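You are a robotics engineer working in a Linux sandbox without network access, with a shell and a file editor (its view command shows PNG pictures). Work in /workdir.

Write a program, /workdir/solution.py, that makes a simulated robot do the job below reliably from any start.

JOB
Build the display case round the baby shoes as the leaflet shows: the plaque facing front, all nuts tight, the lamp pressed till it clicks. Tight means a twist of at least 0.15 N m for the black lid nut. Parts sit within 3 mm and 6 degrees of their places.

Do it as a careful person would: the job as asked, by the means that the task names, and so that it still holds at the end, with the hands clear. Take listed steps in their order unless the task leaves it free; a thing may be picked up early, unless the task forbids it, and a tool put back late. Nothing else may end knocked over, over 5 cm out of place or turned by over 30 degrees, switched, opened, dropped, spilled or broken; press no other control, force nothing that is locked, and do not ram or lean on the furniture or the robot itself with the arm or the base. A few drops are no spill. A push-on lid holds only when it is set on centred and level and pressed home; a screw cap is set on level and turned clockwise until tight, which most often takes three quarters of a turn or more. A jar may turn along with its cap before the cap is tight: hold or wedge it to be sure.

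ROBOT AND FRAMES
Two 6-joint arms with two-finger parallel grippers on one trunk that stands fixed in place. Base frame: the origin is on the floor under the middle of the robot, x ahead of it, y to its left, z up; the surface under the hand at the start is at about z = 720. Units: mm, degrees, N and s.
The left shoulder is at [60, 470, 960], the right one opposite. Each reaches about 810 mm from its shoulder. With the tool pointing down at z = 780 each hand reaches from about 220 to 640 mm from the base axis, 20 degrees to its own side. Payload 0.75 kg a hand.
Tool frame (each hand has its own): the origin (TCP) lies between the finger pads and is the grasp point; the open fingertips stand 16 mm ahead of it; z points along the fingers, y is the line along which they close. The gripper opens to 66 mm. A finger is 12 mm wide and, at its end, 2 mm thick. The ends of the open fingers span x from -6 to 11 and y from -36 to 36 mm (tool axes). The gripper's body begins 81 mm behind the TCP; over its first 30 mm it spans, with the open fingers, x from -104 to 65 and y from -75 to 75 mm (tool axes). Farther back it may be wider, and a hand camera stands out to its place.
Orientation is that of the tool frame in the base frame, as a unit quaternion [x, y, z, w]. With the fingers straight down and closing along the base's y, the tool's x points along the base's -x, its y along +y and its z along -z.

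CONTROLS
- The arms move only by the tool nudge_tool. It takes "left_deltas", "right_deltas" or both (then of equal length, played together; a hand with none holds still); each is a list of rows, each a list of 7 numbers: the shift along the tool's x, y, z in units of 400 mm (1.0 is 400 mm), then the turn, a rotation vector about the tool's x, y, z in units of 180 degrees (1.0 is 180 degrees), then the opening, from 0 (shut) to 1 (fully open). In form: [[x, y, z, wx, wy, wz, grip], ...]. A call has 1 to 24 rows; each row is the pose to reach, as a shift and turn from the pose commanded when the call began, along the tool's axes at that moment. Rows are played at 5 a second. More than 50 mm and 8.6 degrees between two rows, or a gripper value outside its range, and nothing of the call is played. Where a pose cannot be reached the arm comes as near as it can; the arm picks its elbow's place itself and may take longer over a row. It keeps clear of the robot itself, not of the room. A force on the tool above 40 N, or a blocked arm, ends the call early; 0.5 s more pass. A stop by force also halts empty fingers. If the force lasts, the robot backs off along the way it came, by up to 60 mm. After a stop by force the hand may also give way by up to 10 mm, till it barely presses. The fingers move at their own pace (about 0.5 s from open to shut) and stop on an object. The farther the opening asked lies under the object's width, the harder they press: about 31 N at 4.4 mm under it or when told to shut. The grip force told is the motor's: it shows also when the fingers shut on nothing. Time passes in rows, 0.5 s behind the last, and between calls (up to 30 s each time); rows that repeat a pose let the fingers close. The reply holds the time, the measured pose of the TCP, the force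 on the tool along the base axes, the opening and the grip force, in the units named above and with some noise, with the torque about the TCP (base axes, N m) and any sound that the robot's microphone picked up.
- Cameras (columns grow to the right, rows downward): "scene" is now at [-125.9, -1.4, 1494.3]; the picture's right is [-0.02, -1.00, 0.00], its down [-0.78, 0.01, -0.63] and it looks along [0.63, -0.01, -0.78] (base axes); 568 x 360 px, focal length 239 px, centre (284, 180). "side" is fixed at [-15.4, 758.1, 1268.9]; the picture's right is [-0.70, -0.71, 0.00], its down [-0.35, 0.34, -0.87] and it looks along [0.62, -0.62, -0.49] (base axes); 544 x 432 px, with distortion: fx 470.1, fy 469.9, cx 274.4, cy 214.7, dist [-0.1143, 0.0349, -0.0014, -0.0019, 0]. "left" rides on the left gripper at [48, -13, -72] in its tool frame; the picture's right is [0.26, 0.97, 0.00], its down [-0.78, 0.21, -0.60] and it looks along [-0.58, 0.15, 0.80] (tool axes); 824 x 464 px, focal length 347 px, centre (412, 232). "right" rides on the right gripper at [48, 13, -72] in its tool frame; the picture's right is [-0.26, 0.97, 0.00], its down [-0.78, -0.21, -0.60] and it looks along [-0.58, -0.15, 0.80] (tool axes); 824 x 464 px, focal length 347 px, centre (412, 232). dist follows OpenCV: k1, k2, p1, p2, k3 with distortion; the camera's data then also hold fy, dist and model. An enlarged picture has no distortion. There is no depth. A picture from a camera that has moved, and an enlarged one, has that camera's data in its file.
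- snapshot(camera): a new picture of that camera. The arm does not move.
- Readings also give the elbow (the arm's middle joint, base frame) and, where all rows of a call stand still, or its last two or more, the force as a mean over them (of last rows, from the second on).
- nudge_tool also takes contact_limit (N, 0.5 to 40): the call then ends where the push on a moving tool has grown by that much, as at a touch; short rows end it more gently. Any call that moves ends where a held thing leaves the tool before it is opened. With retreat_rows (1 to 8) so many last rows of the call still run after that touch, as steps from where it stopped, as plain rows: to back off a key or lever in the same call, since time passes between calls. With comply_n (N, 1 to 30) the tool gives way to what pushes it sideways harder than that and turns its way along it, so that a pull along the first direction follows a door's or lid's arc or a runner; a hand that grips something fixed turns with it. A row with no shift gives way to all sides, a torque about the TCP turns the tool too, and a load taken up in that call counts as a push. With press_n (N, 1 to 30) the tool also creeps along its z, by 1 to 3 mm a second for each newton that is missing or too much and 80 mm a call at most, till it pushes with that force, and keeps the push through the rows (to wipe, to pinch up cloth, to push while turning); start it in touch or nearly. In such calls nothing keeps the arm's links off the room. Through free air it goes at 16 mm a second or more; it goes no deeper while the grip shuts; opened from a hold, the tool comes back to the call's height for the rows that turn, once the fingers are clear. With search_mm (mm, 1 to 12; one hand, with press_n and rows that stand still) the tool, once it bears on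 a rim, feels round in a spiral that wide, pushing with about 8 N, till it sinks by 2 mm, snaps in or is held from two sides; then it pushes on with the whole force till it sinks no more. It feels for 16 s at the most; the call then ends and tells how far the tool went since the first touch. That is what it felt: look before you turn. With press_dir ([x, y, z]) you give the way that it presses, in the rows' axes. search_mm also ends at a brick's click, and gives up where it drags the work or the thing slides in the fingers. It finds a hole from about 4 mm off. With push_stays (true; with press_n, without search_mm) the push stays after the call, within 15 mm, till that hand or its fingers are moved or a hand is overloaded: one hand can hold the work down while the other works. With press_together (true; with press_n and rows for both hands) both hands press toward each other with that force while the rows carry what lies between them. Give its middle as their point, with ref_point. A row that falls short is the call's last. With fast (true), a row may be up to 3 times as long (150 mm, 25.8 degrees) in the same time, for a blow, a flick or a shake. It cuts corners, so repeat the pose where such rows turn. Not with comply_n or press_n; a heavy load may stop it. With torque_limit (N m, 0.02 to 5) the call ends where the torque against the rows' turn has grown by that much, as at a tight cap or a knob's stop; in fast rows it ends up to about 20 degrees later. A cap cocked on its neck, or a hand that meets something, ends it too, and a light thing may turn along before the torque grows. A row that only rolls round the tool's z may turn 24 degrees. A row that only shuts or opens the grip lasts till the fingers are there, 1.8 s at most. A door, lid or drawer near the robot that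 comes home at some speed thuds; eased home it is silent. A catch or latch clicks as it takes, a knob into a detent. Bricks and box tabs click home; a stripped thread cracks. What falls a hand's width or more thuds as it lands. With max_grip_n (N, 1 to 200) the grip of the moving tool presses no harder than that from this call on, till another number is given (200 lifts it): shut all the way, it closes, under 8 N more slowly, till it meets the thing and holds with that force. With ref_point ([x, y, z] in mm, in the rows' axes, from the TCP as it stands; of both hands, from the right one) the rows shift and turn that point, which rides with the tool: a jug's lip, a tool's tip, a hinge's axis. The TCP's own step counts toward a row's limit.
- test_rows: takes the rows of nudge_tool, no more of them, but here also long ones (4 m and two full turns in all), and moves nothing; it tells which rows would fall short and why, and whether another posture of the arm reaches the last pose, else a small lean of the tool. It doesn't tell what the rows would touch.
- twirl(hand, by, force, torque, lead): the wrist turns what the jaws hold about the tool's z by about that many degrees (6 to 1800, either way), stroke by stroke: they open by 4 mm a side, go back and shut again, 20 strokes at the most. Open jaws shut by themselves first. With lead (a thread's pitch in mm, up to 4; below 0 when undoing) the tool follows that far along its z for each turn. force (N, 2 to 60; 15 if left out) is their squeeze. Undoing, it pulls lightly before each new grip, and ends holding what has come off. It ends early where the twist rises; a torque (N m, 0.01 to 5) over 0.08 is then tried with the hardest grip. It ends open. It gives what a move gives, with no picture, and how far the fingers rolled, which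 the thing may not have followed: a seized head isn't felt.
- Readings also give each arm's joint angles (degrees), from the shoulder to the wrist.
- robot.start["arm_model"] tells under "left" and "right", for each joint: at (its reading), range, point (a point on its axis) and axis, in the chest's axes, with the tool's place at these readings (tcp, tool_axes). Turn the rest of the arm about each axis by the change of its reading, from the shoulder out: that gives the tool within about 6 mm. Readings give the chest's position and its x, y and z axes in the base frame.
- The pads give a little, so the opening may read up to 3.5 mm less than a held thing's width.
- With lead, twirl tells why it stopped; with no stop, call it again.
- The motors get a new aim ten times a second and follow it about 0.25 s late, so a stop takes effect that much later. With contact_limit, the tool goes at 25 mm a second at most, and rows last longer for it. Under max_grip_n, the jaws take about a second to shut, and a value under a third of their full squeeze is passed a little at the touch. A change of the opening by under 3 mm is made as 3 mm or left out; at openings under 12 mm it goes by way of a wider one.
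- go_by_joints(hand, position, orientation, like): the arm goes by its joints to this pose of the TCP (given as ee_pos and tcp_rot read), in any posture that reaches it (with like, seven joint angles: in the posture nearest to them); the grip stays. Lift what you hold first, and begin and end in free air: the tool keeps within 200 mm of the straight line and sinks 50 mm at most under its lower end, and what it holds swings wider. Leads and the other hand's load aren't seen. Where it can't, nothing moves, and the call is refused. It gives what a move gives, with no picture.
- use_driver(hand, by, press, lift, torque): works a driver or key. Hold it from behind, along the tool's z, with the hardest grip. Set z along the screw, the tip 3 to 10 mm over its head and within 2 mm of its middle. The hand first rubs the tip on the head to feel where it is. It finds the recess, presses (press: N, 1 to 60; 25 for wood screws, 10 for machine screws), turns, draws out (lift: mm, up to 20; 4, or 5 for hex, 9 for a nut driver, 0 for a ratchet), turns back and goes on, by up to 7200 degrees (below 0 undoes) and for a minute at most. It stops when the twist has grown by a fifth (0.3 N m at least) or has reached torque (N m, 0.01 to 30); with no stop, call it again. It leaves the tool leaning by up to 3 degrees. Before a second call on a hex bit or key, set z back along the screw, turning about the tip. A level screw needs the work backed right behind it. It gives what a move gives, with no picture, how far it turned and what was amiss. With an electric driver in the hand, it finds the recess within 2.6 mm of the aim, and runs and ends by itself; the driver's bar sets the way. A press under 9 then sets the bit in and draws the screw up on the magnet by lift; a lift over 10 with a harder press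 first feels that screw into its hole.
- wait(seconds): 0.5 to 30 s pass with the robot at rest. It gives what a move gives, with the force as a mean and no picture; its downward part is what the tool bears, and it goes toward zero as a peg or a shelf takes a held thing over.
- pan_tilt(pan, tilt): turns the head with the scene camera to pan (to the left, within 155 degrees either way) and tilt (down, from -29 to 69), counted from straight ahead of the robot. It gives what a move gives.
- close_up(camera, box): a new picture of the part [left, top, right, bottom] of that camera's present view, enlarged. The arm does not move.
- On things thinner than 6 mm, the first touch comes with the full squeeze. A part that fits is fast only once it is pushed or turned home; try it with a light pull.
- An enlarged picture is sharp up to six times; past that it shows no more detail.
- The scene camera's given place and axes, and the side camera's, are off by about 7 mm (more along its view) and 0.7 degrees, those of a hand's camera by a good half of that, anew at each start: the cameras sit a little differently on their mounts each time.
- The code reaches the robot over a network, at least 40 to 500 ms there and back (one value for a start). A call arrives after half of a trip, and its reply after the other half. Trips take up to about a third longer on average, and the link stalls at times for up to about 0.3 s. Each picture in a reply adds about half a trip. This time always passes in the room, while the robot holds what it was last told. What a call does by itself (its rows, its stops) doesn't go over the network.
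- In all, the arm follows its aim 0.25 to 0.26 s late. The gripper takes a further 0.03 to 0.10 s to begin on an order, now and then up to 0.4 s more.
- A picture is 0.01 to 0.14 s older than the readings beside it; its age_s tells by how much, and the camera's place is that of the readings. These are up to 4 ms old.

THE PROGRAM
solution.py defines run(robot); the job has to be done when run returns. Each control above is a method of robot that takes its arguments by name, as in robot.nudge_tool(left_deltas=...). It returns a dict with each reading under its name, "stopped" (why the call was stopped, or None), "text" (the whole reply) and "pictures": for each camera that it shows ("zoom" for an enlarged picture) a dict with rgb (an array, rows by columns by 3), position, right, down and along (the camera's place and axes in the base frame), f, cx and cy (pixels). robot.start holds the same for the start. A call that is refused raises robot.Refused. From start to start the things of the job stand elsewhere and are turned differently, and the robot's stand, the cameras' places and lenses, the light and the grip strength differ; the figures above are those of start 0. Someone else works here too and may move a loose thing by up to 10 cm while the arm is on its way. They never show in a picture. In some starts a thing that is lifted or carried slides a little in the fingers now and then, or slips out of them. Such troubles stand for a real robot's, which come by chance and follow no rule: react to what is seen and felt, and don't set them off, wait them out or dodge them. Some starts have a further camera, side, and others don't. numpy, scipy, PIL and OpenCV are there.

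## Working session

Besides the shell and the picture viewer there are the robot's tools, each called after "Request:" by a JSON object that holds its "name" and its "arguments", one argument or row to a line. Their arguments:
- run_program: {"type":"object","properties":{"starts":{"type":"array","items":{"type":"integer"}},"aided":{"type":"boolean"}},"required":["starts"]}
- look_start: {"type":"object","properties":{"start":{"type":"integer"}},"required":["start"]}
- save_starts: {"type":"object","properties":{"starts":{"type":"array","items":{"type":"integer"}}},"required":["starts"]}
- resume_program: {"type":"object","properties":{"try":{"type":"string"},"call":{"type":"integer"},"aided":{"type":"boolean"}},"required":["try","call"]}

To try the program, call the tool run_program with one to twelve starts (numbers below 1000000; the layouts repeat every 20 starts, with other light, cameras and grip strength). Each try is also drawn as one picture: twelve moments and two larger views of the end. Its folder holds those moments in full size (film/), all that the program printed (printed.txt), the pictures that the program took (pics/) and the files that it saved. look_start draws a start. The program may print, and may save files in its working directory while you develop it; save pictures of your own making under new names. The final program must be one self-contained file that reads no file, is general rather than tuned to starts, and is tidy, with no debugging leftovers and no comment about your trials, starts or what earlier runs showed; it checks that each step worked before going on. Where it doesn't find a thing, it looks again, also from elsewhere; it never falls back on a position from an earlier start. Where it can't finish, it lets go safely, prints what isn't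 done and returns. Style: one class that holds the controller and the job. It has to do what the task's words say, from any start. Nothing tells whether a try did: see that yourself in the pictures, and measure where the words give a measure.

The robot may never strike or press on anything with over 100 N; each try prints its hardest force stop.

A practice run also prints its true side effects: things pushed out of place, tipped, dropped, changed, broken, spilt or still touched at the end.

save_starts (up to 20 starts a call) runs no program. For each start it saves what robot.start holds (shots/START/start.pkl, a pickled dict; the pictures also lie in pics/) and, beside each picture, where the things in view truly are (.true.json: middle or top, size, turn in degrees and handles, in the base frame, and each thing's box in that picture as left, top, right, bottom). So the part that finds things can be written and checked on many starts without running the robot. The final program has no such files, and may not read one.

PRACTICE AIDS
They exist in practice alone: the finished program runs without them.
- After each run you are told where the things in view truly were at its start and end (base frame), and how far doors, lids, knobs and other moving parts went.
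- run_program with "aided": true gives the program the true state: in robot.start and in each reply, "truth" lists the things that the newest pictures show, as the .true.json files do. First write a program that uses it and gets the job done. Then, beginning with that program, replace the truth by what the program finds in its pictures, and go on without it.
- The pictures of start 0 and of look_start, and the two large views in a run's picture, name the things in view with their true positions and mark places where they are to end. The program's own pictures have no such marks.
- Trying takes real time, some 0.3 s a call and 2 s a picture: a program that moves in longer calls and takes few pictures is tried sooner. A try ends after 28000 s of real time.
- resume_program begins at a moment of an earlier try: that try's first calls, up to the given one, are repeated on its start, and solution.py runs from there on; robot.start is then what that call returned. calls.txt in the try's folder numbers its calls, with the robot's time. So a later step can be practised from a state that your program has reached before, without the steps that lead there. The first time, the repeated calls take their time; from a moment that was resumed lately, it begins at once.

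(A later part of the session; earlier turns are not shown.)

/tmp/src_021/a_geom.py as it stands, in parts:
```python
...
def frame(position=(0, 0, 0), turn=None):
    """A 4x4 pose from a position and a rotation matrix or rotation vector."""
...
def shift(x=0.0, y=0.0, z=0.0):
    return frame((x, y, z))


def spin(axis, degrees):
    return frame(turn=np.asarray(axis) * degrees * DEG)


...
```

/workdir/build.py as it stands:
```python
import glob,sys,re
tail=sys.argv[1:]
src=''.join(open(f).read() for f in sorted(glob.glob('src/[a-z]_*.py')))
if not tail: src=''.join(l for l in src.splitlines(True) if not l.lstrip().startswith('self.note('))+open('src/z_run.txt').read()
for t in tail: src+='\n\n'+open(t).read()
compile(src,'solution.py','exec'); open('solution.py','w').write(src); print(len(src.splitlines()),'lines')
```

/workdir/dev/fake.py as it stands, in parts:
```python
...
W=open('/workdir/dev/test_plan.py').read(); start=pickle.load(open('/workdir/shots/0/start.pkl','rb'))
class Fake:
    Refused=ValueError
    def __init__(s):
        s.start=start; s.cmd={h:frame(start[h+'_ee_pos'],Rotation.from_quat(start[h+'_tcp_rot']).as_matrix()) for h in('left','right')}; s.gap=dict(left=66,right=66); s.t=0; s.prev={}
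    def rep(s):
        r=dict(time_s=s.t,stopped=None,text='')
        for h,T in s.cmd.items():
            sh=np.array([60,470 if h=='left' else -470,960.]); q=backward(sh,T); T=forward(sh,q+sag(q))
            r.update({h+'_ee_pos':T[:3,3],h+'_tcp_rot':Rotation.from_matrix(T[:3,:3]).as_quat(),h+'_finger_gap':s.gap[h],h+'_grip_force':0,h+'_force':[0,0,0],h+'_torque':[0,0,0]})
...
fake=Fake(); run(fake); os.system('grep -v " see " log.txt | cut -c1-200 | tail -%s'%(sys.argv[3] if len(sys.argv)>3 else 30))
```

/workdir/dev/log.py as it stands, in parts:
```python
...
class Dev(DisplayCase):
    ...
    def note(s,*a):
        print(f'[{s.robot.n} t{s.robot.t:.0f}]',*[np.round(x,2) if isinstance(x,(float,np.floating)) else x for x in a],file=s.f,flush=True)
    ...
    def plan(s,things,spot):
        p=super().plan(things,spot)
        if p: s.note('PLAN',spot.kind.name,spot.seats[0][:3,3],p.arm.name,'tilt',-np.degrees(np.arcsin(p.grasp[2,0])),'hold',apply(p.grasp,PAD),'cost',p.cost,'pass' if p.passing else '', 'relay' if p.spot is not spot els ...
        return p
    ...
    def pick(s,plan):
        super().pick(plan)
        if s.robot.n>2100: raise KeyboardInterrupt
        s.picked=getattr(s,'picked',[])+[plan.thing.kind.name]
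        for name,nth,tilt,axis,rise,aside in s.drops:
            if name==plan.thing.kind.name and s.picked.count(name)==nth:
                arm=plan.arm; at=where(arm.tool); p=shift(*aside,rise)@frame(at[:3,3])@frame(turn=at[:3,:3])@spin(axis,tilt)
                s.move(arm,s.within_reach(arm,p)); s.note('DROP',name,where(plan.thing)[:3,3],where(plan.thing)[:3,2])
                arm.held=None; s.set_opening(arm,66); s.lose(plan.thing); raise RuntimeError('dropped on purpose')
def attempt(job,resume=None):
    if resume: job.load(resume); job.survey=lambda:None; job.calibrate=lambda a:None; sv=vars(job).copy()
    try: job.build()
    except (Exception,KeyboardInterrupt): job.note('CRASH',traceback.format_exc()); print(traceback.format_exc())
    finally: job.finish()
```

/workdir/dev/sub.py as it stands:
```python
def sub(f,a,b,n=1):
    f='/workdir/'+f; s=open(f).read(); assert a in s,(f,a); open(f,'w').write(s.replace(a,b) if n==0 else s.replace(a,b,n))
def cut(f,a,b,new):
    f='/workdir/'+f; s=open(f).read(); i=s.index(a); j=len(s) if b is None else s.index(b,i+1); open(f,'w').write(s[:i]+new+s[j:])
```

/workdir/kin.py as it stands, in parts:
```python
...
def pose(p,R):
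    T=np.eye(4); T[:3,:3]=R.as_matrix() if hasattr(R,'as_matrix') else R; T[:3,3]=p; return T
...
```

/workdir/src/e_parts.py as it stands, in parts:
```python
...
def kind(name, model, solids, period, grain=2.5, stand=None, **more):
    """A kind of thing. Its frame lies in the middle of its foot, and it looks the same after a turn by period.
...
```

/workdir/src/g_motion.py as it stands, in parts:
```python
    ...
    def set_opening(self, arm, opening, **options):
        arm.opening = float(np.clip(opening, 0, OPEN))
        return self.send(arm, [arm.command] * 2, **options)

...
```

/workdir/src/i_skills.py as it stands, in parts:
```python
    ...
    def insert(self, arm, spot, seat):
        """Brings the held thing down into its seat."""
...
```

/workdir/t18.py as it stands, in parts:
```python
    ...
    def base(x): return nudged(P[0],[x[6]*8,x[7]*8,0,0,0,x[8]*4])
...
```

```bash
cd /workdir && python3 - <<'E'
import sys; sys.path.insert(0,'dev')
from sub import *
sub('dev/log.py',"p=shift(*aside,rise)@frame(at[:3,3])@frame(turn=at[:3,:3])@spin(axis,tilt)","p=shift(*aside,rise)@frame(at[:3,3])@(spin(Y,tilt)@frame(turn=at[:3,:3]) if axis is None else frame(turn=at[:3,:3])@spin(axis,tilt))")
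sub('dev/log.py',"                arm=plan.arm; at=where","                if axis is Z: s.base.pose=shift(*aside)@s.base.pose@spin(Z,tilt); s.note('DROP base belief'); continue\n                arm=plan.arm; at=where")
sub('dev/log.py',"arm.held=None; s.set_opening(arm,66); s.lose","arm.held=None; s.set_opening(arm,min(66,arm.gap+(3 if plan.thing.kind.pane else 40))); s.lose")
E
cat > dev/r1.py <<'E'
DROPS={
 284:[('plaque',1,25,None,10,(-20,140)),('lid',1,0,None,-12,(4,-3))],
 286:[('shoe',2,20,X,30,(0,0)),('short pane',1,0,None,-14,(0,0))],
 288:[('green panel',1,0,None,-14,(0,8)),('short pane',2,0,None,-20,(0,-14))],
 290:[('plaque',1,-25,None,10,(-10,100)),('long pane',1,0,None,-14,(0,0))],
 291:[('post',2,8,Z,0,(30,-50))],
 296:[('plaque',1,-25,None,10,(-30,80))],
}
def run(robot):
    Dev.drops=DROPS.get(int(os.getcwd().split('start')[-1]) if 'start' in os.getcwd() else 0,())
    attempt(Dev(robot))
E
python3 build.py dev/log.py dev/r1.py && python3 dev/fake.py -100 -50 8 && python3 dev/fake.py 0 0 4
```

```text
2043 lines
[827 t986]   stroke 150.02 2400.84 z [0. 0. 0. 0. 0. 0.] gap 21.5 [0, 0, 0] [0, 0, 0] None
[832 t998]   stroke 150.02 2550.86 z [0. 0. 0. 0. 0. 0.] gap 21.5 [0, 0, 0] [0, 0, 0] None
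[837 t1010]    CALL nudge_tool {'torque_limit': 0.2} stopped the torque grew 
[837 t1010]   stroke 150.02 2700.88 z [0. 0. 0. 0. 0. 0.] gap 21.5 [0, 0, 0] [0, 0, 0] the torque grew
[846 t1022]    CALL nudge_tool {} stopped None heard: snap
[852 t1027] SETBACK the fingers do not get round the nut
[852 t1027] FAIL the fingers do not get round the nut
[854 t1033] END cpu 27.88
Setback: the fingers do not get round the post.
Setback: the fingers do not get round the lid.
Setback: the fingers do not get round the nut.
Setback: the fingers do not get round the nut.
Setback: the fingers do not get round the nut.
Setback: the fingers do not get round the nut.
Setback: the fingers do not get round the nut.
Giving up: the fingers do not get round the nut.
Not done: nut, nut, nut, nut, lamp.
[1073 t1299]   stroke 150.21 2850.79 z [0. 0. 0. 0. 0. 0.] gap 21.5 [0, 0, 0] [0, 0, 0] the torque grew
[1077 t1302] SETBACK the nut does not get tight
[1077 t1302] FAIL the nut does not get tight
[1081 t1313] END cpu 31.57
Setback: the fingers do not get round the shoe.
Setback: the fingers do not get round the shoe.
Setback: the fingers do not get round the nut.
Setback: the fingers do not get round the nut.
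Setback: the fingers do not get round the nut.
Setback: the fingers do not get round the nut.
Setback: the nut does not get tight.
Giving up: the nut does not get tight.
Not done: nut, nut, nut, lamp.
```

```bash
cd /workdir && python3 - <<'E'
import sys; sys.path.insert(0,'dev')
from sub import *
sub('dev/fake.py',"class Fake:","FRICTION_BAND[:]=0\nclass Fake:")
E
python3 dev/fake.py -100 -50 4 && python3 dev/fake.py 0 0 4
```

```text
[1023 t1185]   press 14 [ 7.7  0.8 24.2 -0.3  2.7  0. ] [0, 0, 0] clicks 5
[1024 t1187]    CALL nudge_tool {} stopped None heard: snap
[1024 t1187]   press 20 [11.   1.2 33.2 -0.4  3.8  0. ] [0, 0, 0] clicks 6
[1028 t1197] END cpu 33.33
The display case is built.
[1092 t1281]   press 14 [-10.3  -3.4  26.1   1.2  -2.8   0.1] [0, 0, 0] clicks 4
[1093 t1282]    CALL nudge_tool {} stopped None heard: snap
[1093 t1282]   press 20 [-14.6  -4.9  36.    1.7  -4.    0.1] [0, 0, 0] clicks 5
[1098 t1296] END cpu 30.55
The display case is built.
```

Request:
{"name": "run_program", "arguments": {
  "starts": [280,283,284,285,286,288,289,290,291,293,295,296]
}}

```text
start 280: the program ran to its end; ended at 1976 s after 1386 calls; force stops 0; side effects: none; picture: runs/022_start280/film.png
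truly, at the start (base frame, mm): baby shoe middle [503.0, -135.0, 754.0], turned -90.0 degrees; baby shoe middle [425.0, -135.0, 754.0], turned -90.0 degrees; cedar cube middle [548.0, -289.0, 742.0], turned 58.0 degrees; brass plaque middle [498.0, -265.0, 746.0], turned -90.0 degrees; grooved corner post middle [645.0, 190.0, 771.0], turned -90.0 degrees; grooved corner post middle [645.0, 130.0, 771.0], turned -90.0 degrees; grooved corner post middle [645.0, 70.0, 771.0], turned -90.0 degrees; grooved corner post middle [645.0, 10.0, 771.0], turned -90.0 degrees; green back panel middle [668.0, -170.0, 768.0], turned -90.0 degrees; long clear pane middle [633.0, -170.0, 768.0], turned -90.0 degrees; short clear pane middle [598.0, -170.0, 768.0], turned -90.0 degrees; short clear pane middle [563.0, -170.0, 768.0], turned -90.0 degrees; clear case lid middle [578.0, 380.0, 751.0], turned -90.0 degrees; black lid nut middle [428.0, 492.0, 736.0], turned -90.0 degrees; black lid nut middle [428.0, 439.0, 736.0], turned -90.0 degrees; black lid nut middle [428.0, 386.0, 736.0], turned -90.0 degrees
truly, at the end (base frame, mm): baby shoe middle [464.0, 120.0, 772.0], turned -93.0 degrees; baby shoe middle [528.0, 116.0, 772.0], turned -93.0 degrees; cedar cube middle [516.0, 19.0, 756.0], turned -94.0 degrees; brass plaque middle [453.0, 24.0, 760.0], turned -94.0 degrees; grooved corner post middle [557.0, -17.0, 788.0], turned -92.0 degrees; grooved corner post middle [570.0, 192.0, 788.0], turned 176.0 degrees; grooved corner post middle [417.0, -8.0, 788.0], turned -93.0 degrees; grooved corner post middle [430.0, 201.0, 788.0], turned -3.0 degrees; green back panel middle [563.0, 88.0, 790.0], turned -94.0 degrees; long clear pane middle [424.0, 97.0, 790.0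], turned -94.0 degrees; short clear pane middle [486.0, -13.0, 790.0], turned 176.0 degrees; short clear pane middle [500.0, 197.0, 790.0], turned -4.0 degrees; clear case lid middle [493.0, 93.0, 837.0], turned -94.0 degrees; black lid nut middle [430.0, 201.0, 839.0], turned -168.0 degrees; black lid nut middle [417.0, -8.0, 839.0], turned -29.0 degrees; black lid nut middle [557.0, -17.0, 839.0], turned 16.0 degrees
The display case is built.

start 283: the program ran to its end; ended at 1731 s after 1106 calls; force stops 0; side effects: none; picture: runs/022_start283/film.png
truly, at the start (base frame, mm): baby shoe middle [437.0, -237.0, 754.0], turned 88.0 degrees; baby shoe middle [375.0, -235.0, 754.0], turned -90.0 degrees; cedar cube middle [510.0, -446.0, 732.0], turned 17.0 degrees; brass plaque middle [448.0, -365.0, 746.0], turned -90.0 degrees; grooved corner post middle [595.0, 90.0, 771.0], turned -90.0 degrees; grooved corner post middle [595.0, 30.0, 771.0], turned -90.0 degrees; grooved corner post middle [595.0, -30.0, 771.0], turned -90.0 degrees; grooved corner post middle [595.0, -90.0, 771.0], turned -90.0 degrees; green back panel middle [618.0, -270.0, 768.0], turned -90.0 degrees; long clear pane middle [583.0, -270.0, 768.0], turned -90.0 degrees; short clear pane middle [548.0, -270.0, 768.0], turned -90.0 degrees; short clear pane middle [513.0, -270.0, 768.0], turned -90.0 degrees; clear case lid middle [528.0, 280.0, 751.0], turned -90.0 degrees; black lid nut middle [378.0, 392.0, 736.0], turned -90.0 degrees; black lid nut middle [378.0, 339.0, 736.0], turned -90.0 degrees; black lid nut middle [378.0, 286.0, 736.0], turned -90.0 degrees
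truly, at the end (base frame, mm): baby shoe middle [481.0, 26.0, 772.0], turned -91.0 degrees; baby shoe middle [416.0, 26.0, 772.0], turned -91.0 degrees; cedar cube middle [475.0, -71.0, 756.0], turned -1.0 degrees; brass plaque middle [411.0, -70.0, 760.0], turned -91.0 degrees; grooved corner post middle [519.0, 104.0, 788.0], turned -179.0 degrees; grooved corner post middle [376.0, -105.0, 788.0], turned 178.0 degrees; grooved corner post middle [379.0, 106.0, 788.0], turned 1.0 degrees; grooved corner post middle [516.0, -107.0, 788.0], turned 0.0 degrees; green back panel middle [517.0, -1.0, 790.0], turned -91.0 degrees; long clear pane middle [378.0, 1.0, 790.0], turned -91.0 degrees; short clear pane middle [446.0, -105.0, 790.0], turned 179.0 degrees; short clear pane middle [449.0, 104.0, 790.0], turned -1.0 degrees; clear case lid middle [448.0, -1.0, 837.0], turned 89.0 degrees; black lid nut middle [376.0, -104.0, 839.0], turned -1.0 degrees; black lid nut middle [379.0, 106.0, 839.0], turned -136.0 degrees; black lid nut middle [519.0, 104.0, 839.0], turned 19.0 degrees
Setback: the shoe is not where it was.
The display case is built.

start 284: the program ran to its end; ended at 155 s after 131 calls; force stops 0; side effects: none; picture: runs/022_start284/film.png
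truly, at the start (base frame, mm): baby shoe middle [403.0, -185.0, 754.0], turned -90.0 degrees; baby shoe middle [325.0, -185.0, 754.0], turned -90.0 degrees; cedar cube middle [345.0, -338.0, 742.0], turned 73.0 degrees; brass plaque middle [398.0, -315.0, 746.0], turned -90.0 degrees; grooved corner post middle [545.0, 140.0, 771.0], turned -90.0 degrees; grooved corner post middle [545.0, 80.0, 771.0], turned -90.0 degrees; grooved corner post middle [545.0, 20.0, 771.0], turned -90.0 degrees; grooved corner post middle [545.0, -40.0, 771.0], turned -90.0 degrees; green back panel middle [568.0, -220.0, 768.0], turned -90.0 degrees; long clear pane middle [533.0, -220.0, 768.0], turned -90.0 degrees; short clear pane middle [498.0, -220.0, 768.0], turned -90.0 degrees; short clear pane middle [463.0, -220.0, 768.0], turned -90.0 degrees; clear case lid middle [478.0, 330.0, 751.0], turned -90.0 degrees; black lid nut middle [328.0, 442.0, 736.0], turned -90.0 degrees; black lid nut middle [328.0, 389.0, 736.0], turned -90.0 degrees; black lid nut middle [313.0, 333.0, 736.0], turned 171.0 degrees
truly, at the end (base frame, mm): baby shoe middle [366.0, 77.0, 773.0], turned -90.0 degrees; baby shoe middle [430.0, 78.0, 772.0], turned -90.0 degrees; cedar cube middle [345.0, -338.0, 742.0], turned 73.0 degrees; brass plaque middle [393.0, -175.0, 732.0], turned -89.0 degrees; grooved corner post middle [545.0, 140.0, 771.0], turned -90.0 degrees; grooved corner post middle [545.0, 80.0, 771.0], turned -90.0 degrees; grooved corner post middle [545.0, 20.0, 771.0], turned -90.0 degrees; grooved corner post middle [545.0, -40.0, 771.0], turned -90.0 degrees; green back panel middle [568.0, -220.0, 768.0], turned -90.0 degrees; long clear pane middle [533.0, -220.0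, 768.0], turned -90.0 degrees; short clear pane middle [498.0, -220.0, 768.0], turned -90.0 degrees; short clear pane middle [463.0, -220.0, 768.0], turned -90.0 degrees; clear case lid middle [478.0, 330.0, 751.0], turned -90.0 degrees; black lid nut middle [328.0, 442.0, 736.0], turned -90.0 degrees; black lid nut middle [328.0, 389.0, 736.0], turned -90.0 degrees; black lid nut middle [313.0, 333.0, 736.0], turned 171.0 degrees
Setback: dropped on purpose.
Setback: no plaque is found within reach.
Setback: no plaque is found within reach.
Setback: no plaque is found within reach.
Setback: no plaque is found within reach.
Giving up: no plaque is found within reach.
Not done: plaque, cube, post, post, post, post, green panel, short pane, short pane, long pane, lid, nut, nut, nut, nut, lamp.

start 285: the program ran to its end; ended at 1699 s after 1105 calls; force stops 0; side effects: none; picture: runs/022_start285/film.png
truly, at the start (base frame, mm): baby shoe middle [403.0, -235.0, 754.0], turned -90.0 degrees; baby shoe middle [325.0, -235.0, 754.0], turned -90.0 degrees; cedar cube middle [453.0, -402.0, 742.0], turned 21.0 degrees; brass plaque middle [398.0, -365.0, 746.0], turned -90.0 degrees; grooved corner post middle [545.0, 90.0, 771.0], turned -90.0 degrees; grooved corner post middle [545.0, 30.0, 771.0], turned -90.0 degrees; grooved corner post middle [545.0, -30.0, 771.0], turned -90.0 degrees; grooved corner post middle [545.0, -90.0, 771.0], turned -90.0 degrees; green back panel middle [568.0, -270.0, 768.0], turned -90.0 degrees; long clear pane middle [533.0, -270.0, 768.0], turned -90.0 degrees; short clear pane middle [498.0, -270.0, 768.0], turned -90.0 degrees; short clear pane middle [463.0, -270.0, 768.0], turned -90.0 degrees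; clear case lid middle [478.0, 280.0, 751.0], turned -90.0 degrees; black lid nut middle [325.0, 373.0, 736.0], turned -90.0 degrees; black lid nut middle [328.0, 339.0, 736.0], turned -90.0 degrees; black lid nut middle [322.0, 300.0, 736.0], turned -135.0 degrees
truly, at the end (base frame, mm): baby shoe middle [364.0, 27.0, 772.0], turned -90.0 degrees; baby shoe middle [426.0, 27.0, 772.0], turned -91.0 degrees; cedar cube middle [422.0, -71.0, 756.0], turned 90.0 degrees; brass plaque middle [358.0, -70.0, 760.0], turned -91.0 degrees; grooved corner post middle [465.0, 105.0, 788.0], turned 180.0 degrees; grooved corner post middle [325.0, 106.0, 788.0], turned 90.0 degrees; grooved corner post middle [324.0, -104.0, 788.0], turned 180.0 degrees; grooved corner post middle [463.0, -105.0, 788.0], turned -1.0 degrees; green back panel middle [465.0, 0.0, 790.0], turned -90.0 degrees; long clear pane middle [324.0, 2.0, 790.0], turned -90.0 degrees; short clear pane middle [393.0, -104.0, 790.0], turned 180.0 degrees; short clear pane middle [395.0, 106.0, 790.0], turned -1.0 degrees; clear case lid middle [394.0, 0.0, 837.0], turned 89.0 degrees; black lid nut middle [464.0, -105.0, 839.0], turned 65.0 degrees; black lid nut middle [325.0, 106.0, 839.0], turned -142.0 degrees; black lid nut middle [324.0, -104.0, 839.0], turned -3.0 degrees
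Setback: the cube is not where it was.
The display case is built.

start 286: the program ran to its end; ended at 730 s after 527 calls; force stops 0; side effects: none; picture: runs/022_start286/film.png
truly, at the start (base frame, mm): baby shoe middle [453.0, -285.0, 754.0], turned -90.0 degrees; baby shoe middle [375.0, -285.0, 754.0], turned -90.0 degrees; cedar cube middle [577.0, -454.0, 742.0], turned -31.0 degrees; brass plaque middle [448.0, -415.0, 746.0], turned -90.0 degrees; grooved corner post middle [595.0, 40.0, 771.0], turned -90.0 degrees; grooved corner post middle [595.0, -20.0, 771.0], turned -90.0 degrees; grooved corner post middle [595.0, -80.0, 771.0], turned -90.0 degrees; grooved corner post middle [595.0, -140.0, 771.0], turned -90.0 degrees; green back panel middle [618.0, -320.0, 768.0], turned -90.0 degrees; long clear pane middle [583.0, -320.0, 768.0], turned -90.0 degrees; short clear pane middle [548.0, -320.0, 768.0], turned -90.0 degrees; short clear pane middle [513.0, -320.0, 768.0], turned -90.0 degrees; clear case lid middle [528.0, 230.0, 751.0], turned -90.0 degrees; black lid nut middle [378.0, 342.0, 736.0], turned -90.0 degrees; black lid nut middle [378.0, 289.0, 736.0], turned -90.0 degrees; black lid nut middle [380.0, 223.0, 736.0], turned 134.0 degrees
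truly, at the end (base frame, mm): baby shoe middle [417.0, -23.0, 772.0], turned -89.0 degrees; baby shoe middle [480.0, -23.0, 772.0], turned -90.0 degrees; cedar cube middle [477.0, -121.0, 756.0], turned -90.0 degrees; brass plaque middle [413.0, -122.0, 760.0], turned -89.0 degrees; grooved corner post middle [518.0, 56.0, 788.0], turned 179.0 degrees; grooved corner post middle [378.0, 54.0, 788.0], turned -90.0 degrees; grooved corner post middle [379.0, -155.0, 788.0], turned 91.0 degrees; grooved corner post middle [519.0, -154.0, 788.0], turned 1.0 degrees; green back panel middle [518.0, -49.0, 790.0], turned -90.0 degrees; long clear pane middle [585.0, -320.0, 768.0], turned -90.0 degrees; short clear pane middle [550.0, -320.0, 768.0], turned -90.0 degrees; short clear pane middle [478.0, -321.0, 743.0], turned -90.0 degrees; clear case lid middle [528.0, 230.0, 751.0], turned -90.0 degrees; black lid nut middle [378.0, 342.0, 736.0], turned -90.0 degrees; black lid nut middle [378.0, 289.0, 736.0], turned -90.0 degrees; black lid nut middle [380.0, 223.0, 736.0], turned 134.0 degrees
Setback: dropped on purpose.
Setback: the shoe is not where it was.
Setback: dropped on purpose.
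Setback: the short pane is not where it was.
Setback: the short pane is not where it was.
Setback: the short pane is not where it was.
Setback: the short pane is not where it was.
Giving up: the short pane is not where it was.
Not done: short pane, short pane, long pane, lid, nut, nut, nut, nut, lamp.

start 288: the program ran to its end; ended at 878 s after 600 calls; force stops 0; side effects: none; picture: runs/022_start288/film.png
truly, at the start (base frame, mm): baby shoe middle [453.0, -235.0, 754.0], turned -90.0 degrees; baby shoe middle [375.0, -235.0, 754.0], turned -90.0 degrees; cedar cube middle [365.0, -439.0, 732.0], turned -27.0 degrees; brass plaque middle [448.0, -365.0, 746.0], turned -90.0 degrees; grooved corner post middle [595.0, 90.0, 771.0], turned -90.0 degrees; grooved corner post middle [595.0, 30.0, 771.0], turned -90.0 degrees; grooved corner post middle [595.0, -30.0, 771.0], turned -90.0 degrees; grooved corner post middle [595.0, -90.0, 771.0], turned -90.0 degrees; green back panel middle [618.0, -270.0, 768.0], turned -90.0 degrees; long clear pane middle [583.0, -270.0, 768.0], turned -90.0 degrees; short clear pane middle [548.0, -270.0, 768.0], turned -90.0 degrees; short clear pane middle [513.0, -270.0, 768.0], turned -90.0 degrees; clear case lid middle [528.0, 280.0, 751.0], turned -90.0 degrees; black lid nut middle [378.0, 392.0, 736.0], turned -90.0 degrees; black lid nut middle [378.0, 339.0, 736.0], turned -90.0 degrees; black lid nut middle [378.0, 286.0, 736.0], turned -90.0 degrees
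truly, at the end (base frame, mm): baby shoe middle [415.0, 27.0, 772.0], turned -90.0 degrees; baby shoe middle [481.0, 27.0, 772.0], turned -90.0 degrees; cedar cube middle [476.0, -71.0, 756.0], turned -90.0 degrees; brass plaque middle [412.0, -71.0, 760.0], turned -90.0 degrees; grooved corner post middle [518.0, 105.0, 788.0], turned 180.0 degrees; grooved corner post middle [378.0, -105.0, 788.0], turned -180.0 degrees; grooved corner post middle [378.0, 105.0, 788.0], turned -1.0 degrees; grooved corner post middle [518.0, -105.0, 788.0], turned 0.0 degrees; green back panel middle [518.0, 0.0, 790.0], turned -90.0 degrees; long clear pane middle [583.0, -270.0, 768.0], turned -90.0 degrees; short clear pane middle [546.0, -284.0, 768.0], turned -90.0 degrees; short clear pane middle [449.0, 105.0, 790.0], turned 0.0 degrees; clear case lid middle [528.0, 280.0, 751.0], turned -90.0 degrees; black lid nut middle [378.0, 392.0, 736.0], turned -90.0 degrees; black lid nut middle [378.0, 339.0, 736.0], turned -90.0 degrees; black lid nut middle [378.0, 286.0, 736.0], turned -90.0 degrees
Setback: the shoe is not where it was.
Setback: dropped on purpose.
Setback: dropped on purpose.
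Setback: the short pane is not where it was.
Setback: the short pane is not where it was.
Setback: the short pane is not where it was.
Setback: the short pane is not where it was.
Giving up: the short pane is not where it was.
Not done: short pane, long pane, lid, nut, nut, nut, nut, lamp.

start 289: the program ran to its end; ended at 2055 s after 1078 calls; force stops 0; side effects: none; picture: runs/022_start289/film.png
truly, at the start (base frame, mm): baby shoe middle [353.0, -235.0, 754.0], turned -90.0 degrees; baby shoe middle [275.0, -235.0, 754.0], turned -90.0 degrees; cedar cube middle [448.0, -407.0, 742.0], turned -135.0 degrees; brass plaque middle [348.0, -365.0, 746.0], turned -90.0 degrees; grooved corner post middle [495.0, 90.0, 771.0], turned -90.0 degrees; grooved corner post middle [495.0, 30.0, 771.0], turned -90.0 degrees; grooved corner post middle [495.0, -30.0, 771.0], turned -90.0 degrees; grooved corner post middle [495.0, -90.0, 771.0], turned -90.0 degrees; green back panel middle [518.0, -270.0, 768.0], turned -90.0 degrees; long clear pane middle [483.0, -270.0, 768.0], turned -90.0 degrees; short clear pane middle [448.0, -270.0, 768.0], turned -90.0 degrees; short clear pane middle [413.0, -270.0, 768.0], turned -90.0 degrees; clear case lid middle [428.0, 280.0, 751.0], turned -90.0 degrees; black lid nut middle [278.0, 392.0, 736.0], turned -90.0 degrees; black lid nut middle [278.0, 339.0, 736.0], turned -90.0 degrees; black lid nut middle [280.0, 299.0, 736.0], turned -177.0 degrees
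truly, at the end (base frame, mm): baby shoe middle [315.0, 24.0, 772.0], turned -90.0 degrees; baby shoe middle [380.0, 27.0, 773.0], turned -91.0 degrees; cedar cube middle [375.0, -71.0, 756.0], turned -90.0 degrees; brass plaque middle [311.0, -72.0, 760.0], turned -90.0 degrees; grooved corner post middle [418.0, 104.0, 788.0], turned 91.0 degrees; grooved corner post middle [278.0, 104.0, 788.0], turned 89.0 degrees; grooved corner post middle [277.0, -106.0, 788.0], turned 90.0 degrees; grooved corner post middle [416.0, -106.0, 788.0], turned 90.0 degrees; green back panel middle [417.0, -1.0, 790.0], turned 90.0 degrees; long clear pane middle [277.0, -1.0, 790.0], turned -90.0 degrees; short clear pane middle [347.0, -105.0, 790.0], turned 180.0 degrees; short clear pane middle [348.0, 104.0, 790.0], turned 180.0 degrees; clear case lid middle [347.0, 0.0, 837.0], turned -90.0 degrees; black lid nut middle [417.0, -106.0, 839.0], turned -47.0 degrees; black lid nut middle [278.0, 105.0, 839.0], turned -148.0 degrees; black lid nut middle [277.0, -105.0, 839.0], turned -172.0 degrees
The display case is built.

start 290: the program ran to its end; ended at 1970 s after 1153 calls; force stops 0; side effects: none; picture: runs/022_start290/film.png
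truly, at the start (base frame, mm): baby shoe middle [403.0, -185.0, 754.0], turned -90.0 degrees; baby shoe middle [325.0, -185.0, 754.0], turned -90.0 degrees; cedar cube middle [464.0, -97.0, 742.0], turned -174.0 degrees; brass plaque middle [398.0, -315.0, 746.0], turned -90.0 degrees; grooved corner post middle [545.0, 140.0, 771.0], turned -90.0 degrees; grooved corner post middle [545.0, 80.0, 771.0], turned -90.0 degrees; grooved corner post middle [545.0, 20.0, 771.0], turned -90.0 degrees; grooved corner post middle [545.0, -40.0, 771.0], turned -90.0 degrees; green back panel middle [568.0, -220.0, 768.0], turned -90.0 degrees; long clear pane middle [533.0, -220.0, 768.0], turned -90.0 degrees; short clear pane middle [498.0, -220.0, 768.0], turned -90.0 degrees; short clear pane middle [463.0, -220.0, 768.0], turned -90.0 degrees; clear case lid middle [478.0, 330.0, 751.0], turned -90.0 degrees; black lid nut middle [346.0, 428.0, 736.0], turned -22.0 degrees; black lid nut middle [328.0, 389.0, 736.0], turned -90.0 degrees; black lid nut middle [330.0, 346.0, 736.0], turned -11.0 degrees
truly, at the end (base frame, mm): baby shoe middle [365.0, 80.0, 773.0], turned -90.0 degrees; baby shoe middle [430.0, 80.0, 772.0], turned -90.0 degrees; cedar cube middle [424.0, -19.0, 756.0], turned 90.0 degrees; brass plaque middle [361.0, -19.0, 760.0], turned -90.0 degrees; grooved corner post middle [467.0, -53.0, 788.0], turned -90.0 degrees; grooved corner post middle [467.0, 157.0, 788.0], turned 0.0 degrees; grooved corner post middle [327.0, 157.0, 788.0], turned 92.0 degrees; grooved corner post middle [327.0, -53.0, 788.0], turned -90.0 degrees; green back panel middle [467.0, 52.0, 790.0], turned -90.0 degrees; long clear pane middle [327.0, 52.0, 790.0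], turned -90.0 degrees; short clear pane middle [397.0, -53.0, 790.0], turned -180.0 degrees; short clear pane middle [397.0, 157.0, 790.0], turned 180.0 degrees; clear case lid middle [397.0, 53.0, 837.0], turned -90.0 degrees; black lid nut middle [327.0, 157.0, 839.0], turned -71.0 degrees; black lid nut middle [327.0, -53.0, 839.0], turned -23.0 degrees; black lid nut middle [467.0, -53.0, 839.0], turned 102.0 degrees
Setback: the shoe slipped out of the fingers.
Setback: dropped on purpose.
Setback: dropped on purpose.
The display case is built.

start 291: the program ran to its end; ended at 1628 s after 1142 calls; force stops 0; side effects: none; picture: runs/022_start291/film.png
truly, at the start (base frame, mm): baby shoe middle [403.0, -235.0, 754.0], turned -90.0 degrees; baby shoe middle [325.0, -235.0, 754.0], turned -90.0 degrees; cedar cube middle [421.0, -451.0, 732.0], turned 123.0 degrees; brass plaque middle [398.0, -365.0, 746.0], turned -90.0 degrees; grooved corner post middle [545.0, 90.0, 771.0], turned -90.0 degrees; grooved corner post middle [545.0, 30.0, 771.0], turned -90.0 degrees; grooved corner post middle [545.0, -30.0, 771.0], turned -90.0 degrees; grooved corner post middle [545.0, -90.0, 771.0], turned -90.0 degrees; green back panel middle [568.0, -270.0, 768.0], turned -90.0 degrees; long clear pane middle [533.0, -270.0, 768.0], turned -90.0 degrees; short clear pane middle [498.0, -270.0, 768.0], turned -90.0 degrees; short clear pane middle [463.0, -270.0, 768.0], turned -90.0 degrees; clear case lid middle [478.0, 280.0, 751.0], turned -90.0 degrees; black lid nut middle [328.0, 392.0, 736.0], turned -90.0 degrees; black lid nut middle [319.0, 329.0, 736.0], turned -155.0 degrees; black lid nut middle [328.0, 286.0, 736.0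], turned -90.0 degrees
truly, at the end (base frame, mm): baby shoe middle [364.0, 26.0, 772.0], turned -91.0 degrees; baby shoe middle [428.0, 27.0, 772.0], turned -90.0 degrees; cedar cube middle [424.0, -71.0, 756.0], turned -141.0 degrees; brass plaque middle [359.0, -71.0, 760.0], turned -91.0 degrees; grooved corner post middle [467.0, 104.0, 788.0], turned -89.0 degrees; grooved corner post middle [325.0, -105.0, 788.0], turned 179.0 degrees; grooved corner post middle [327.0, 105.0, 788.0], turned -1.0 degrees; grooved corner post middle [465.0, -106.0, 788.0], turned -1.0 degrees; green back panel middle [465.0, -1.0, 790.0], turned -91.0 degrees; long clear pane middle [326.0, 0.0, 790.0], turned -90.0 degrees; short clear pane middle [395.0, -105.0, 790.0], turned 180.0 degrees; short clear pane middle [397.0, 105.0, 790.0], turned 180.0 degrees; clear case lid middle [396.0, 0.0, 837.0], turned -90.0 degrees; black lid nut middle [465.0, -106.0, 839.0], turned -26.0 degrees; black lid nut middle [467.0, 104.0, 839.0], turned 164.0 degrees; black lid nut middle [325.0, -104.0, 839.0], turned 8.0 degrees
Setback: the base is not where it was.
Setback: the post is not where it was.
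The display case is built.

start 293: the program ran to its end; ended at 1738 s after 1055 calls; force stops 0; side effects: none; picture: runs/022_start293/film.png
truly, at the start (base frame, mm): baby shoe middle [403.0, -285.0, 754.0], turned -90.0 degrees; baby shoe middle [325.0, -285.0, 754.0], turned -90.0 degrees; cedar cube middle [313.0, -444.0, 742.0], turned 100.0 degrees; brass plaque middle [398.0, -415.0, 746.0], turned -90.0 degrees; grooved corner post middle [545.0, 40.0, 771.0], turned -90.0 degrees; grooved corner post middle [545.0, -20.0, 771.0], turned -90.0 degrees; grooved corner post middle [545.0, -80.0, 771.0], turned -90.0 degrees; grooved corner post middle [545.0, -140.0, 771.0], turned -90.0 degrees; green back panel middle [568.0, -320.0, 768.0], turned -90.0 degrees; long clear pane middle [533.0, -320.0, 768.0], turned -90.0 degrees; short clear pane middle [498.0, -320.0, 768.0], turned -90.0 degrees; short clear pane middle [463.0, -320.0, 768.0], turned -90.0 degrees; clear case lid middle [478.0, 230.0, 751.0], turned -90.0 degrees; black lid nut middle [328.0, 342.0, 736.0], turned -90.0 degrees; black lid nut middle [328.0, 289.0, 736.0], turned -90.0 degrees; black lid nut middle [311.0, 237.0, 736.0], turned -135.0 degrees
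truly, at the end (base frame, mm): baby shoe middle [366.0, -22.0, 772.0], turned -90.0 degrees; baby shoe middle [430.0, -23.0, 772.0], turned -91.0 degrees; cedar cube middle [425.0, -120.0, 756.0], turned 179.0 degrees; brass plaque middle [361.0, -120.0, 760.0], turned -91.0 degrees; grooved corner post middle [469.0, 54.0, 788.0], turned -91.0 degrees; grooved corner post middle [329.0, 56.0, 788.0], turned -91.0 degrees; grooved corner post middle [326.0, -154.0, 788.0], turned 179.0 degrees; grooved corner post middle [466.0, -156.0, 788.0], turned 89.0 degrees; green back panel middle [467.0, -50.0, 790.0], turned -91.0 degrees; long clear pane middle [328.0, -49.0, 790.0], turned -91.0 degrees; short clear pane middle [397.0, -154.0, 790.0], turned 179.0 degrees; short clear pane middle [400.0, 56.0, 790.0], turned 179.0 degrees; clear case lid middle [398.0, -49.0, 837.0], turned 89.0 degrees; black lid nut middle [466.0, -155.0, 839.0], turned 166.0 degrees; black lid nut middle [326.0, -153.0, 839.0], turned -22.0 degrees; black lid nut middle [469.0, 55.0, 839.0], turned -46.0 degrees
The display case is built.

start 295: the program ran to its end; ended at 1561 s after 1104 calls; force stops 0; side effects: none; picture: runs/022_start295/film.png
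truly, at the start (base frame, mm): baby shoe middle [403.0, -235.0, 754.0], turned -90.0 degrees; baby shoe middle [325.0, -235.0, 754.0], turned -90.0 degrees; cedar cube middle [365.0, -339.0, 742.0], turned 3.0 degrees; brass plaque middle [398.0, -365.0, 746.0], turned -90.0 degrees; grooved corner post middle [545.0, 90.0, 771.0], turned -90.0 degrees; grooved corner post middle [545.0, 30.0, 771.0], turned -90.0 degrees; grooved corner post middle [545.0, -30.0, 771.0], turned -90.0 degrees; grooved corner post middle [545.0, -90.0, 771.0], turned -90.0 degrees; green back panel middle [568.0, -270.0, 768.0], turned -90.0 degrees; long clear pane middle [533.0, -270.0, 768.0], turned -90.0 degrees; short clear pane middle [498.0, -270.0, 768.0], turned -90.0 degrees; short clear pane middle [463.0, -270.0, 768.0], turned -90.0 degrees; clear case lid middle [478.0, 280.0, 751.0], turned -90.0 degrees; black lid nut middle [328.0, 392.0, 736.0], turned -90.0 degrees; black lid nut middle [328.0, 339.0, 736.0], turned -90.0 degrees; black lid nut middle [328.0, 286.0, 736.0], turned -90.0 degrees
truly, at the end (base frame, mm): baby shoe middle [365.0, 28.0, 772.0], turned -90.0 degrees; baby shoe middle [428.0, 28.0, 772.0], turned -91.0 degrees; cedar cube middle [423.0, -70.0, 756.0], turned 90.0 degrees; brass plaque middle [359.0, -70.0, 760.0], turned -91.0 degrees; grooved corner post middle [467.0, 105.0, 788.0], turned 180.0 degrees; grooved corner post middle [326.0, 106.0, 788.0], turned 0.0 degrees; grooved corner post middle [325.0, -104.0, 788.0], turned 180.0 degrees; grooved corner post middle [465.0, -105.0, 788.0], turned 0.0 degrees; green back panel middle [465.0, 0.0, 790.0], turned -90.0 degrees; long clear pane middle [326.0, 0.0, 790.0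], turned -90.0 degrees; short clear pane middle [396.0, -104.0, 790.0], turned 180.0 degrees; short clear pane middle [396.0, 105.0, 790.0], turned 180.0 degrees; clear case lid middle [396.0, 0.0, 837.0], turned -90.0 degrees; black lid nut middle [465.0, -105.0, 839.0], turned -22.0 degrees; black lid nut middle [466.0, 105.0, 839.0], turned -145.0 degrees; black lid nut middle [325.0, -104.0, 839.0], turned 49.0 degrees
Setback: the shoe slipped out of the fingers.
Setback: the shoe is not where it was.
The display case is built.

start 296: the program ran to its end; ended at 246 s after 139 calls; force stops 0; side effects: none; picture: runs/022_start296/film.png
truly, at the start (base frame, mm): baby shoe middle [403.0, -335.0, 754.0], turned -90.0 degrees; baby shoe middle [325.0, -335.0, 754.0], turned -90.0 degrees; cedar cube middle [329.0, -506.0, 742.0], turned 45.0 degrees; brass plaque middle [398.0, -465.0, 746.0], turned -90.0 degrees; grooved corner post middle [545.0, -10.0, 771.0], turned -90.0 degrees; grooved corner post middle [545.0, -70.0, 771.0], turned -90.0 degrees; grooved corner post middle [545.0, -130.0, 771.0], turned -90.0 degrees; grooved corner post middle [545.0, -190.0, 771.0], turned -90.0 degrees; green back panel middle [568.0, -370.0, 768.0], turned -90.0 degrees; long clear pane middle [533.0, -370.0, 768.0], turned -90.0 degrees; short clear pane middle [498.0, -370.0, 768.0], turned -90.0 degrees; short clear pane middle [463.0, -370.0, 768.0], turned -90.0 degrees; clear case lid middle [478.0, 180.0, 751.0], turned -90.0 degrees; black lid nut middle [328.0, 292.0, 736.0], turned -90.0 degrees; black lid nut middle [328.0, 239.0, 736.0], turned -90.0 degrees; black lid nut middle [328.0, 186.0, 736.0], turned -90.0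 degrees
truly, at the end (base frame, mm): baby shoe middle [366.0, -74.0, 772.0], turned -90.0 degrees; baby shoe middle [431.0, -73.0, 772.0], turned -90.0 degrees; cedar cube middle [329.0, -506.0, 742.0], turned 45.0 degrees; brass plaque middle [403.0, -386.0, 732.0], turned -102.0 degrees; grooved corner post middle [545.0, -10.0, 771.0], turned -90.0 degrees; grooved corner post middle [545.0, -70.0, 771.0], turned -90.0 degrees; grooved corner post middle [545.0, -130.0, 771.0], turned -90.0 degrees; grooved corner post middle [545.0, -190.0, 771.0], turned -90.0 degrees; green back panel middle [568.0, -370.0, 768.0], turned -90.0 degrees; long clear pane middle [533.0, -370.0, 768.0], turned -90.0 degrees; short clear pane middle [498.0, -370.0, 768.0], turned -90.0 degrees; short clear pane middle [463.0, -370.0, 768.0], turned -90.0 degrees; clear case lid middle [478.0, 180.0, 751.0], turned -90.0 degrees; black lid nut middle [328.0, 292.0, 736.0], turned -90.0 degrees; black lid nut middle [328.0, 239.0, 736.0], turned -90.0 degrees; black lid nut middle [328.0, 186.0, 736.0], turned -90.0 degrees
Setback: the shoe is not where it was.
Setback: dropped on purpose.
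Setback: no plaque is found within reach.
Setback: no plaque is found within reach.
Setback: no plaque is found within reach.
Setback: no plaque is found within reach.
Giving up: no plaque is found within reach.
Not done: plaque, cube, post, post, post, post, green panel, short pane, short pane, long pane, lid, nut, nut, nut, nut, lamp.
```

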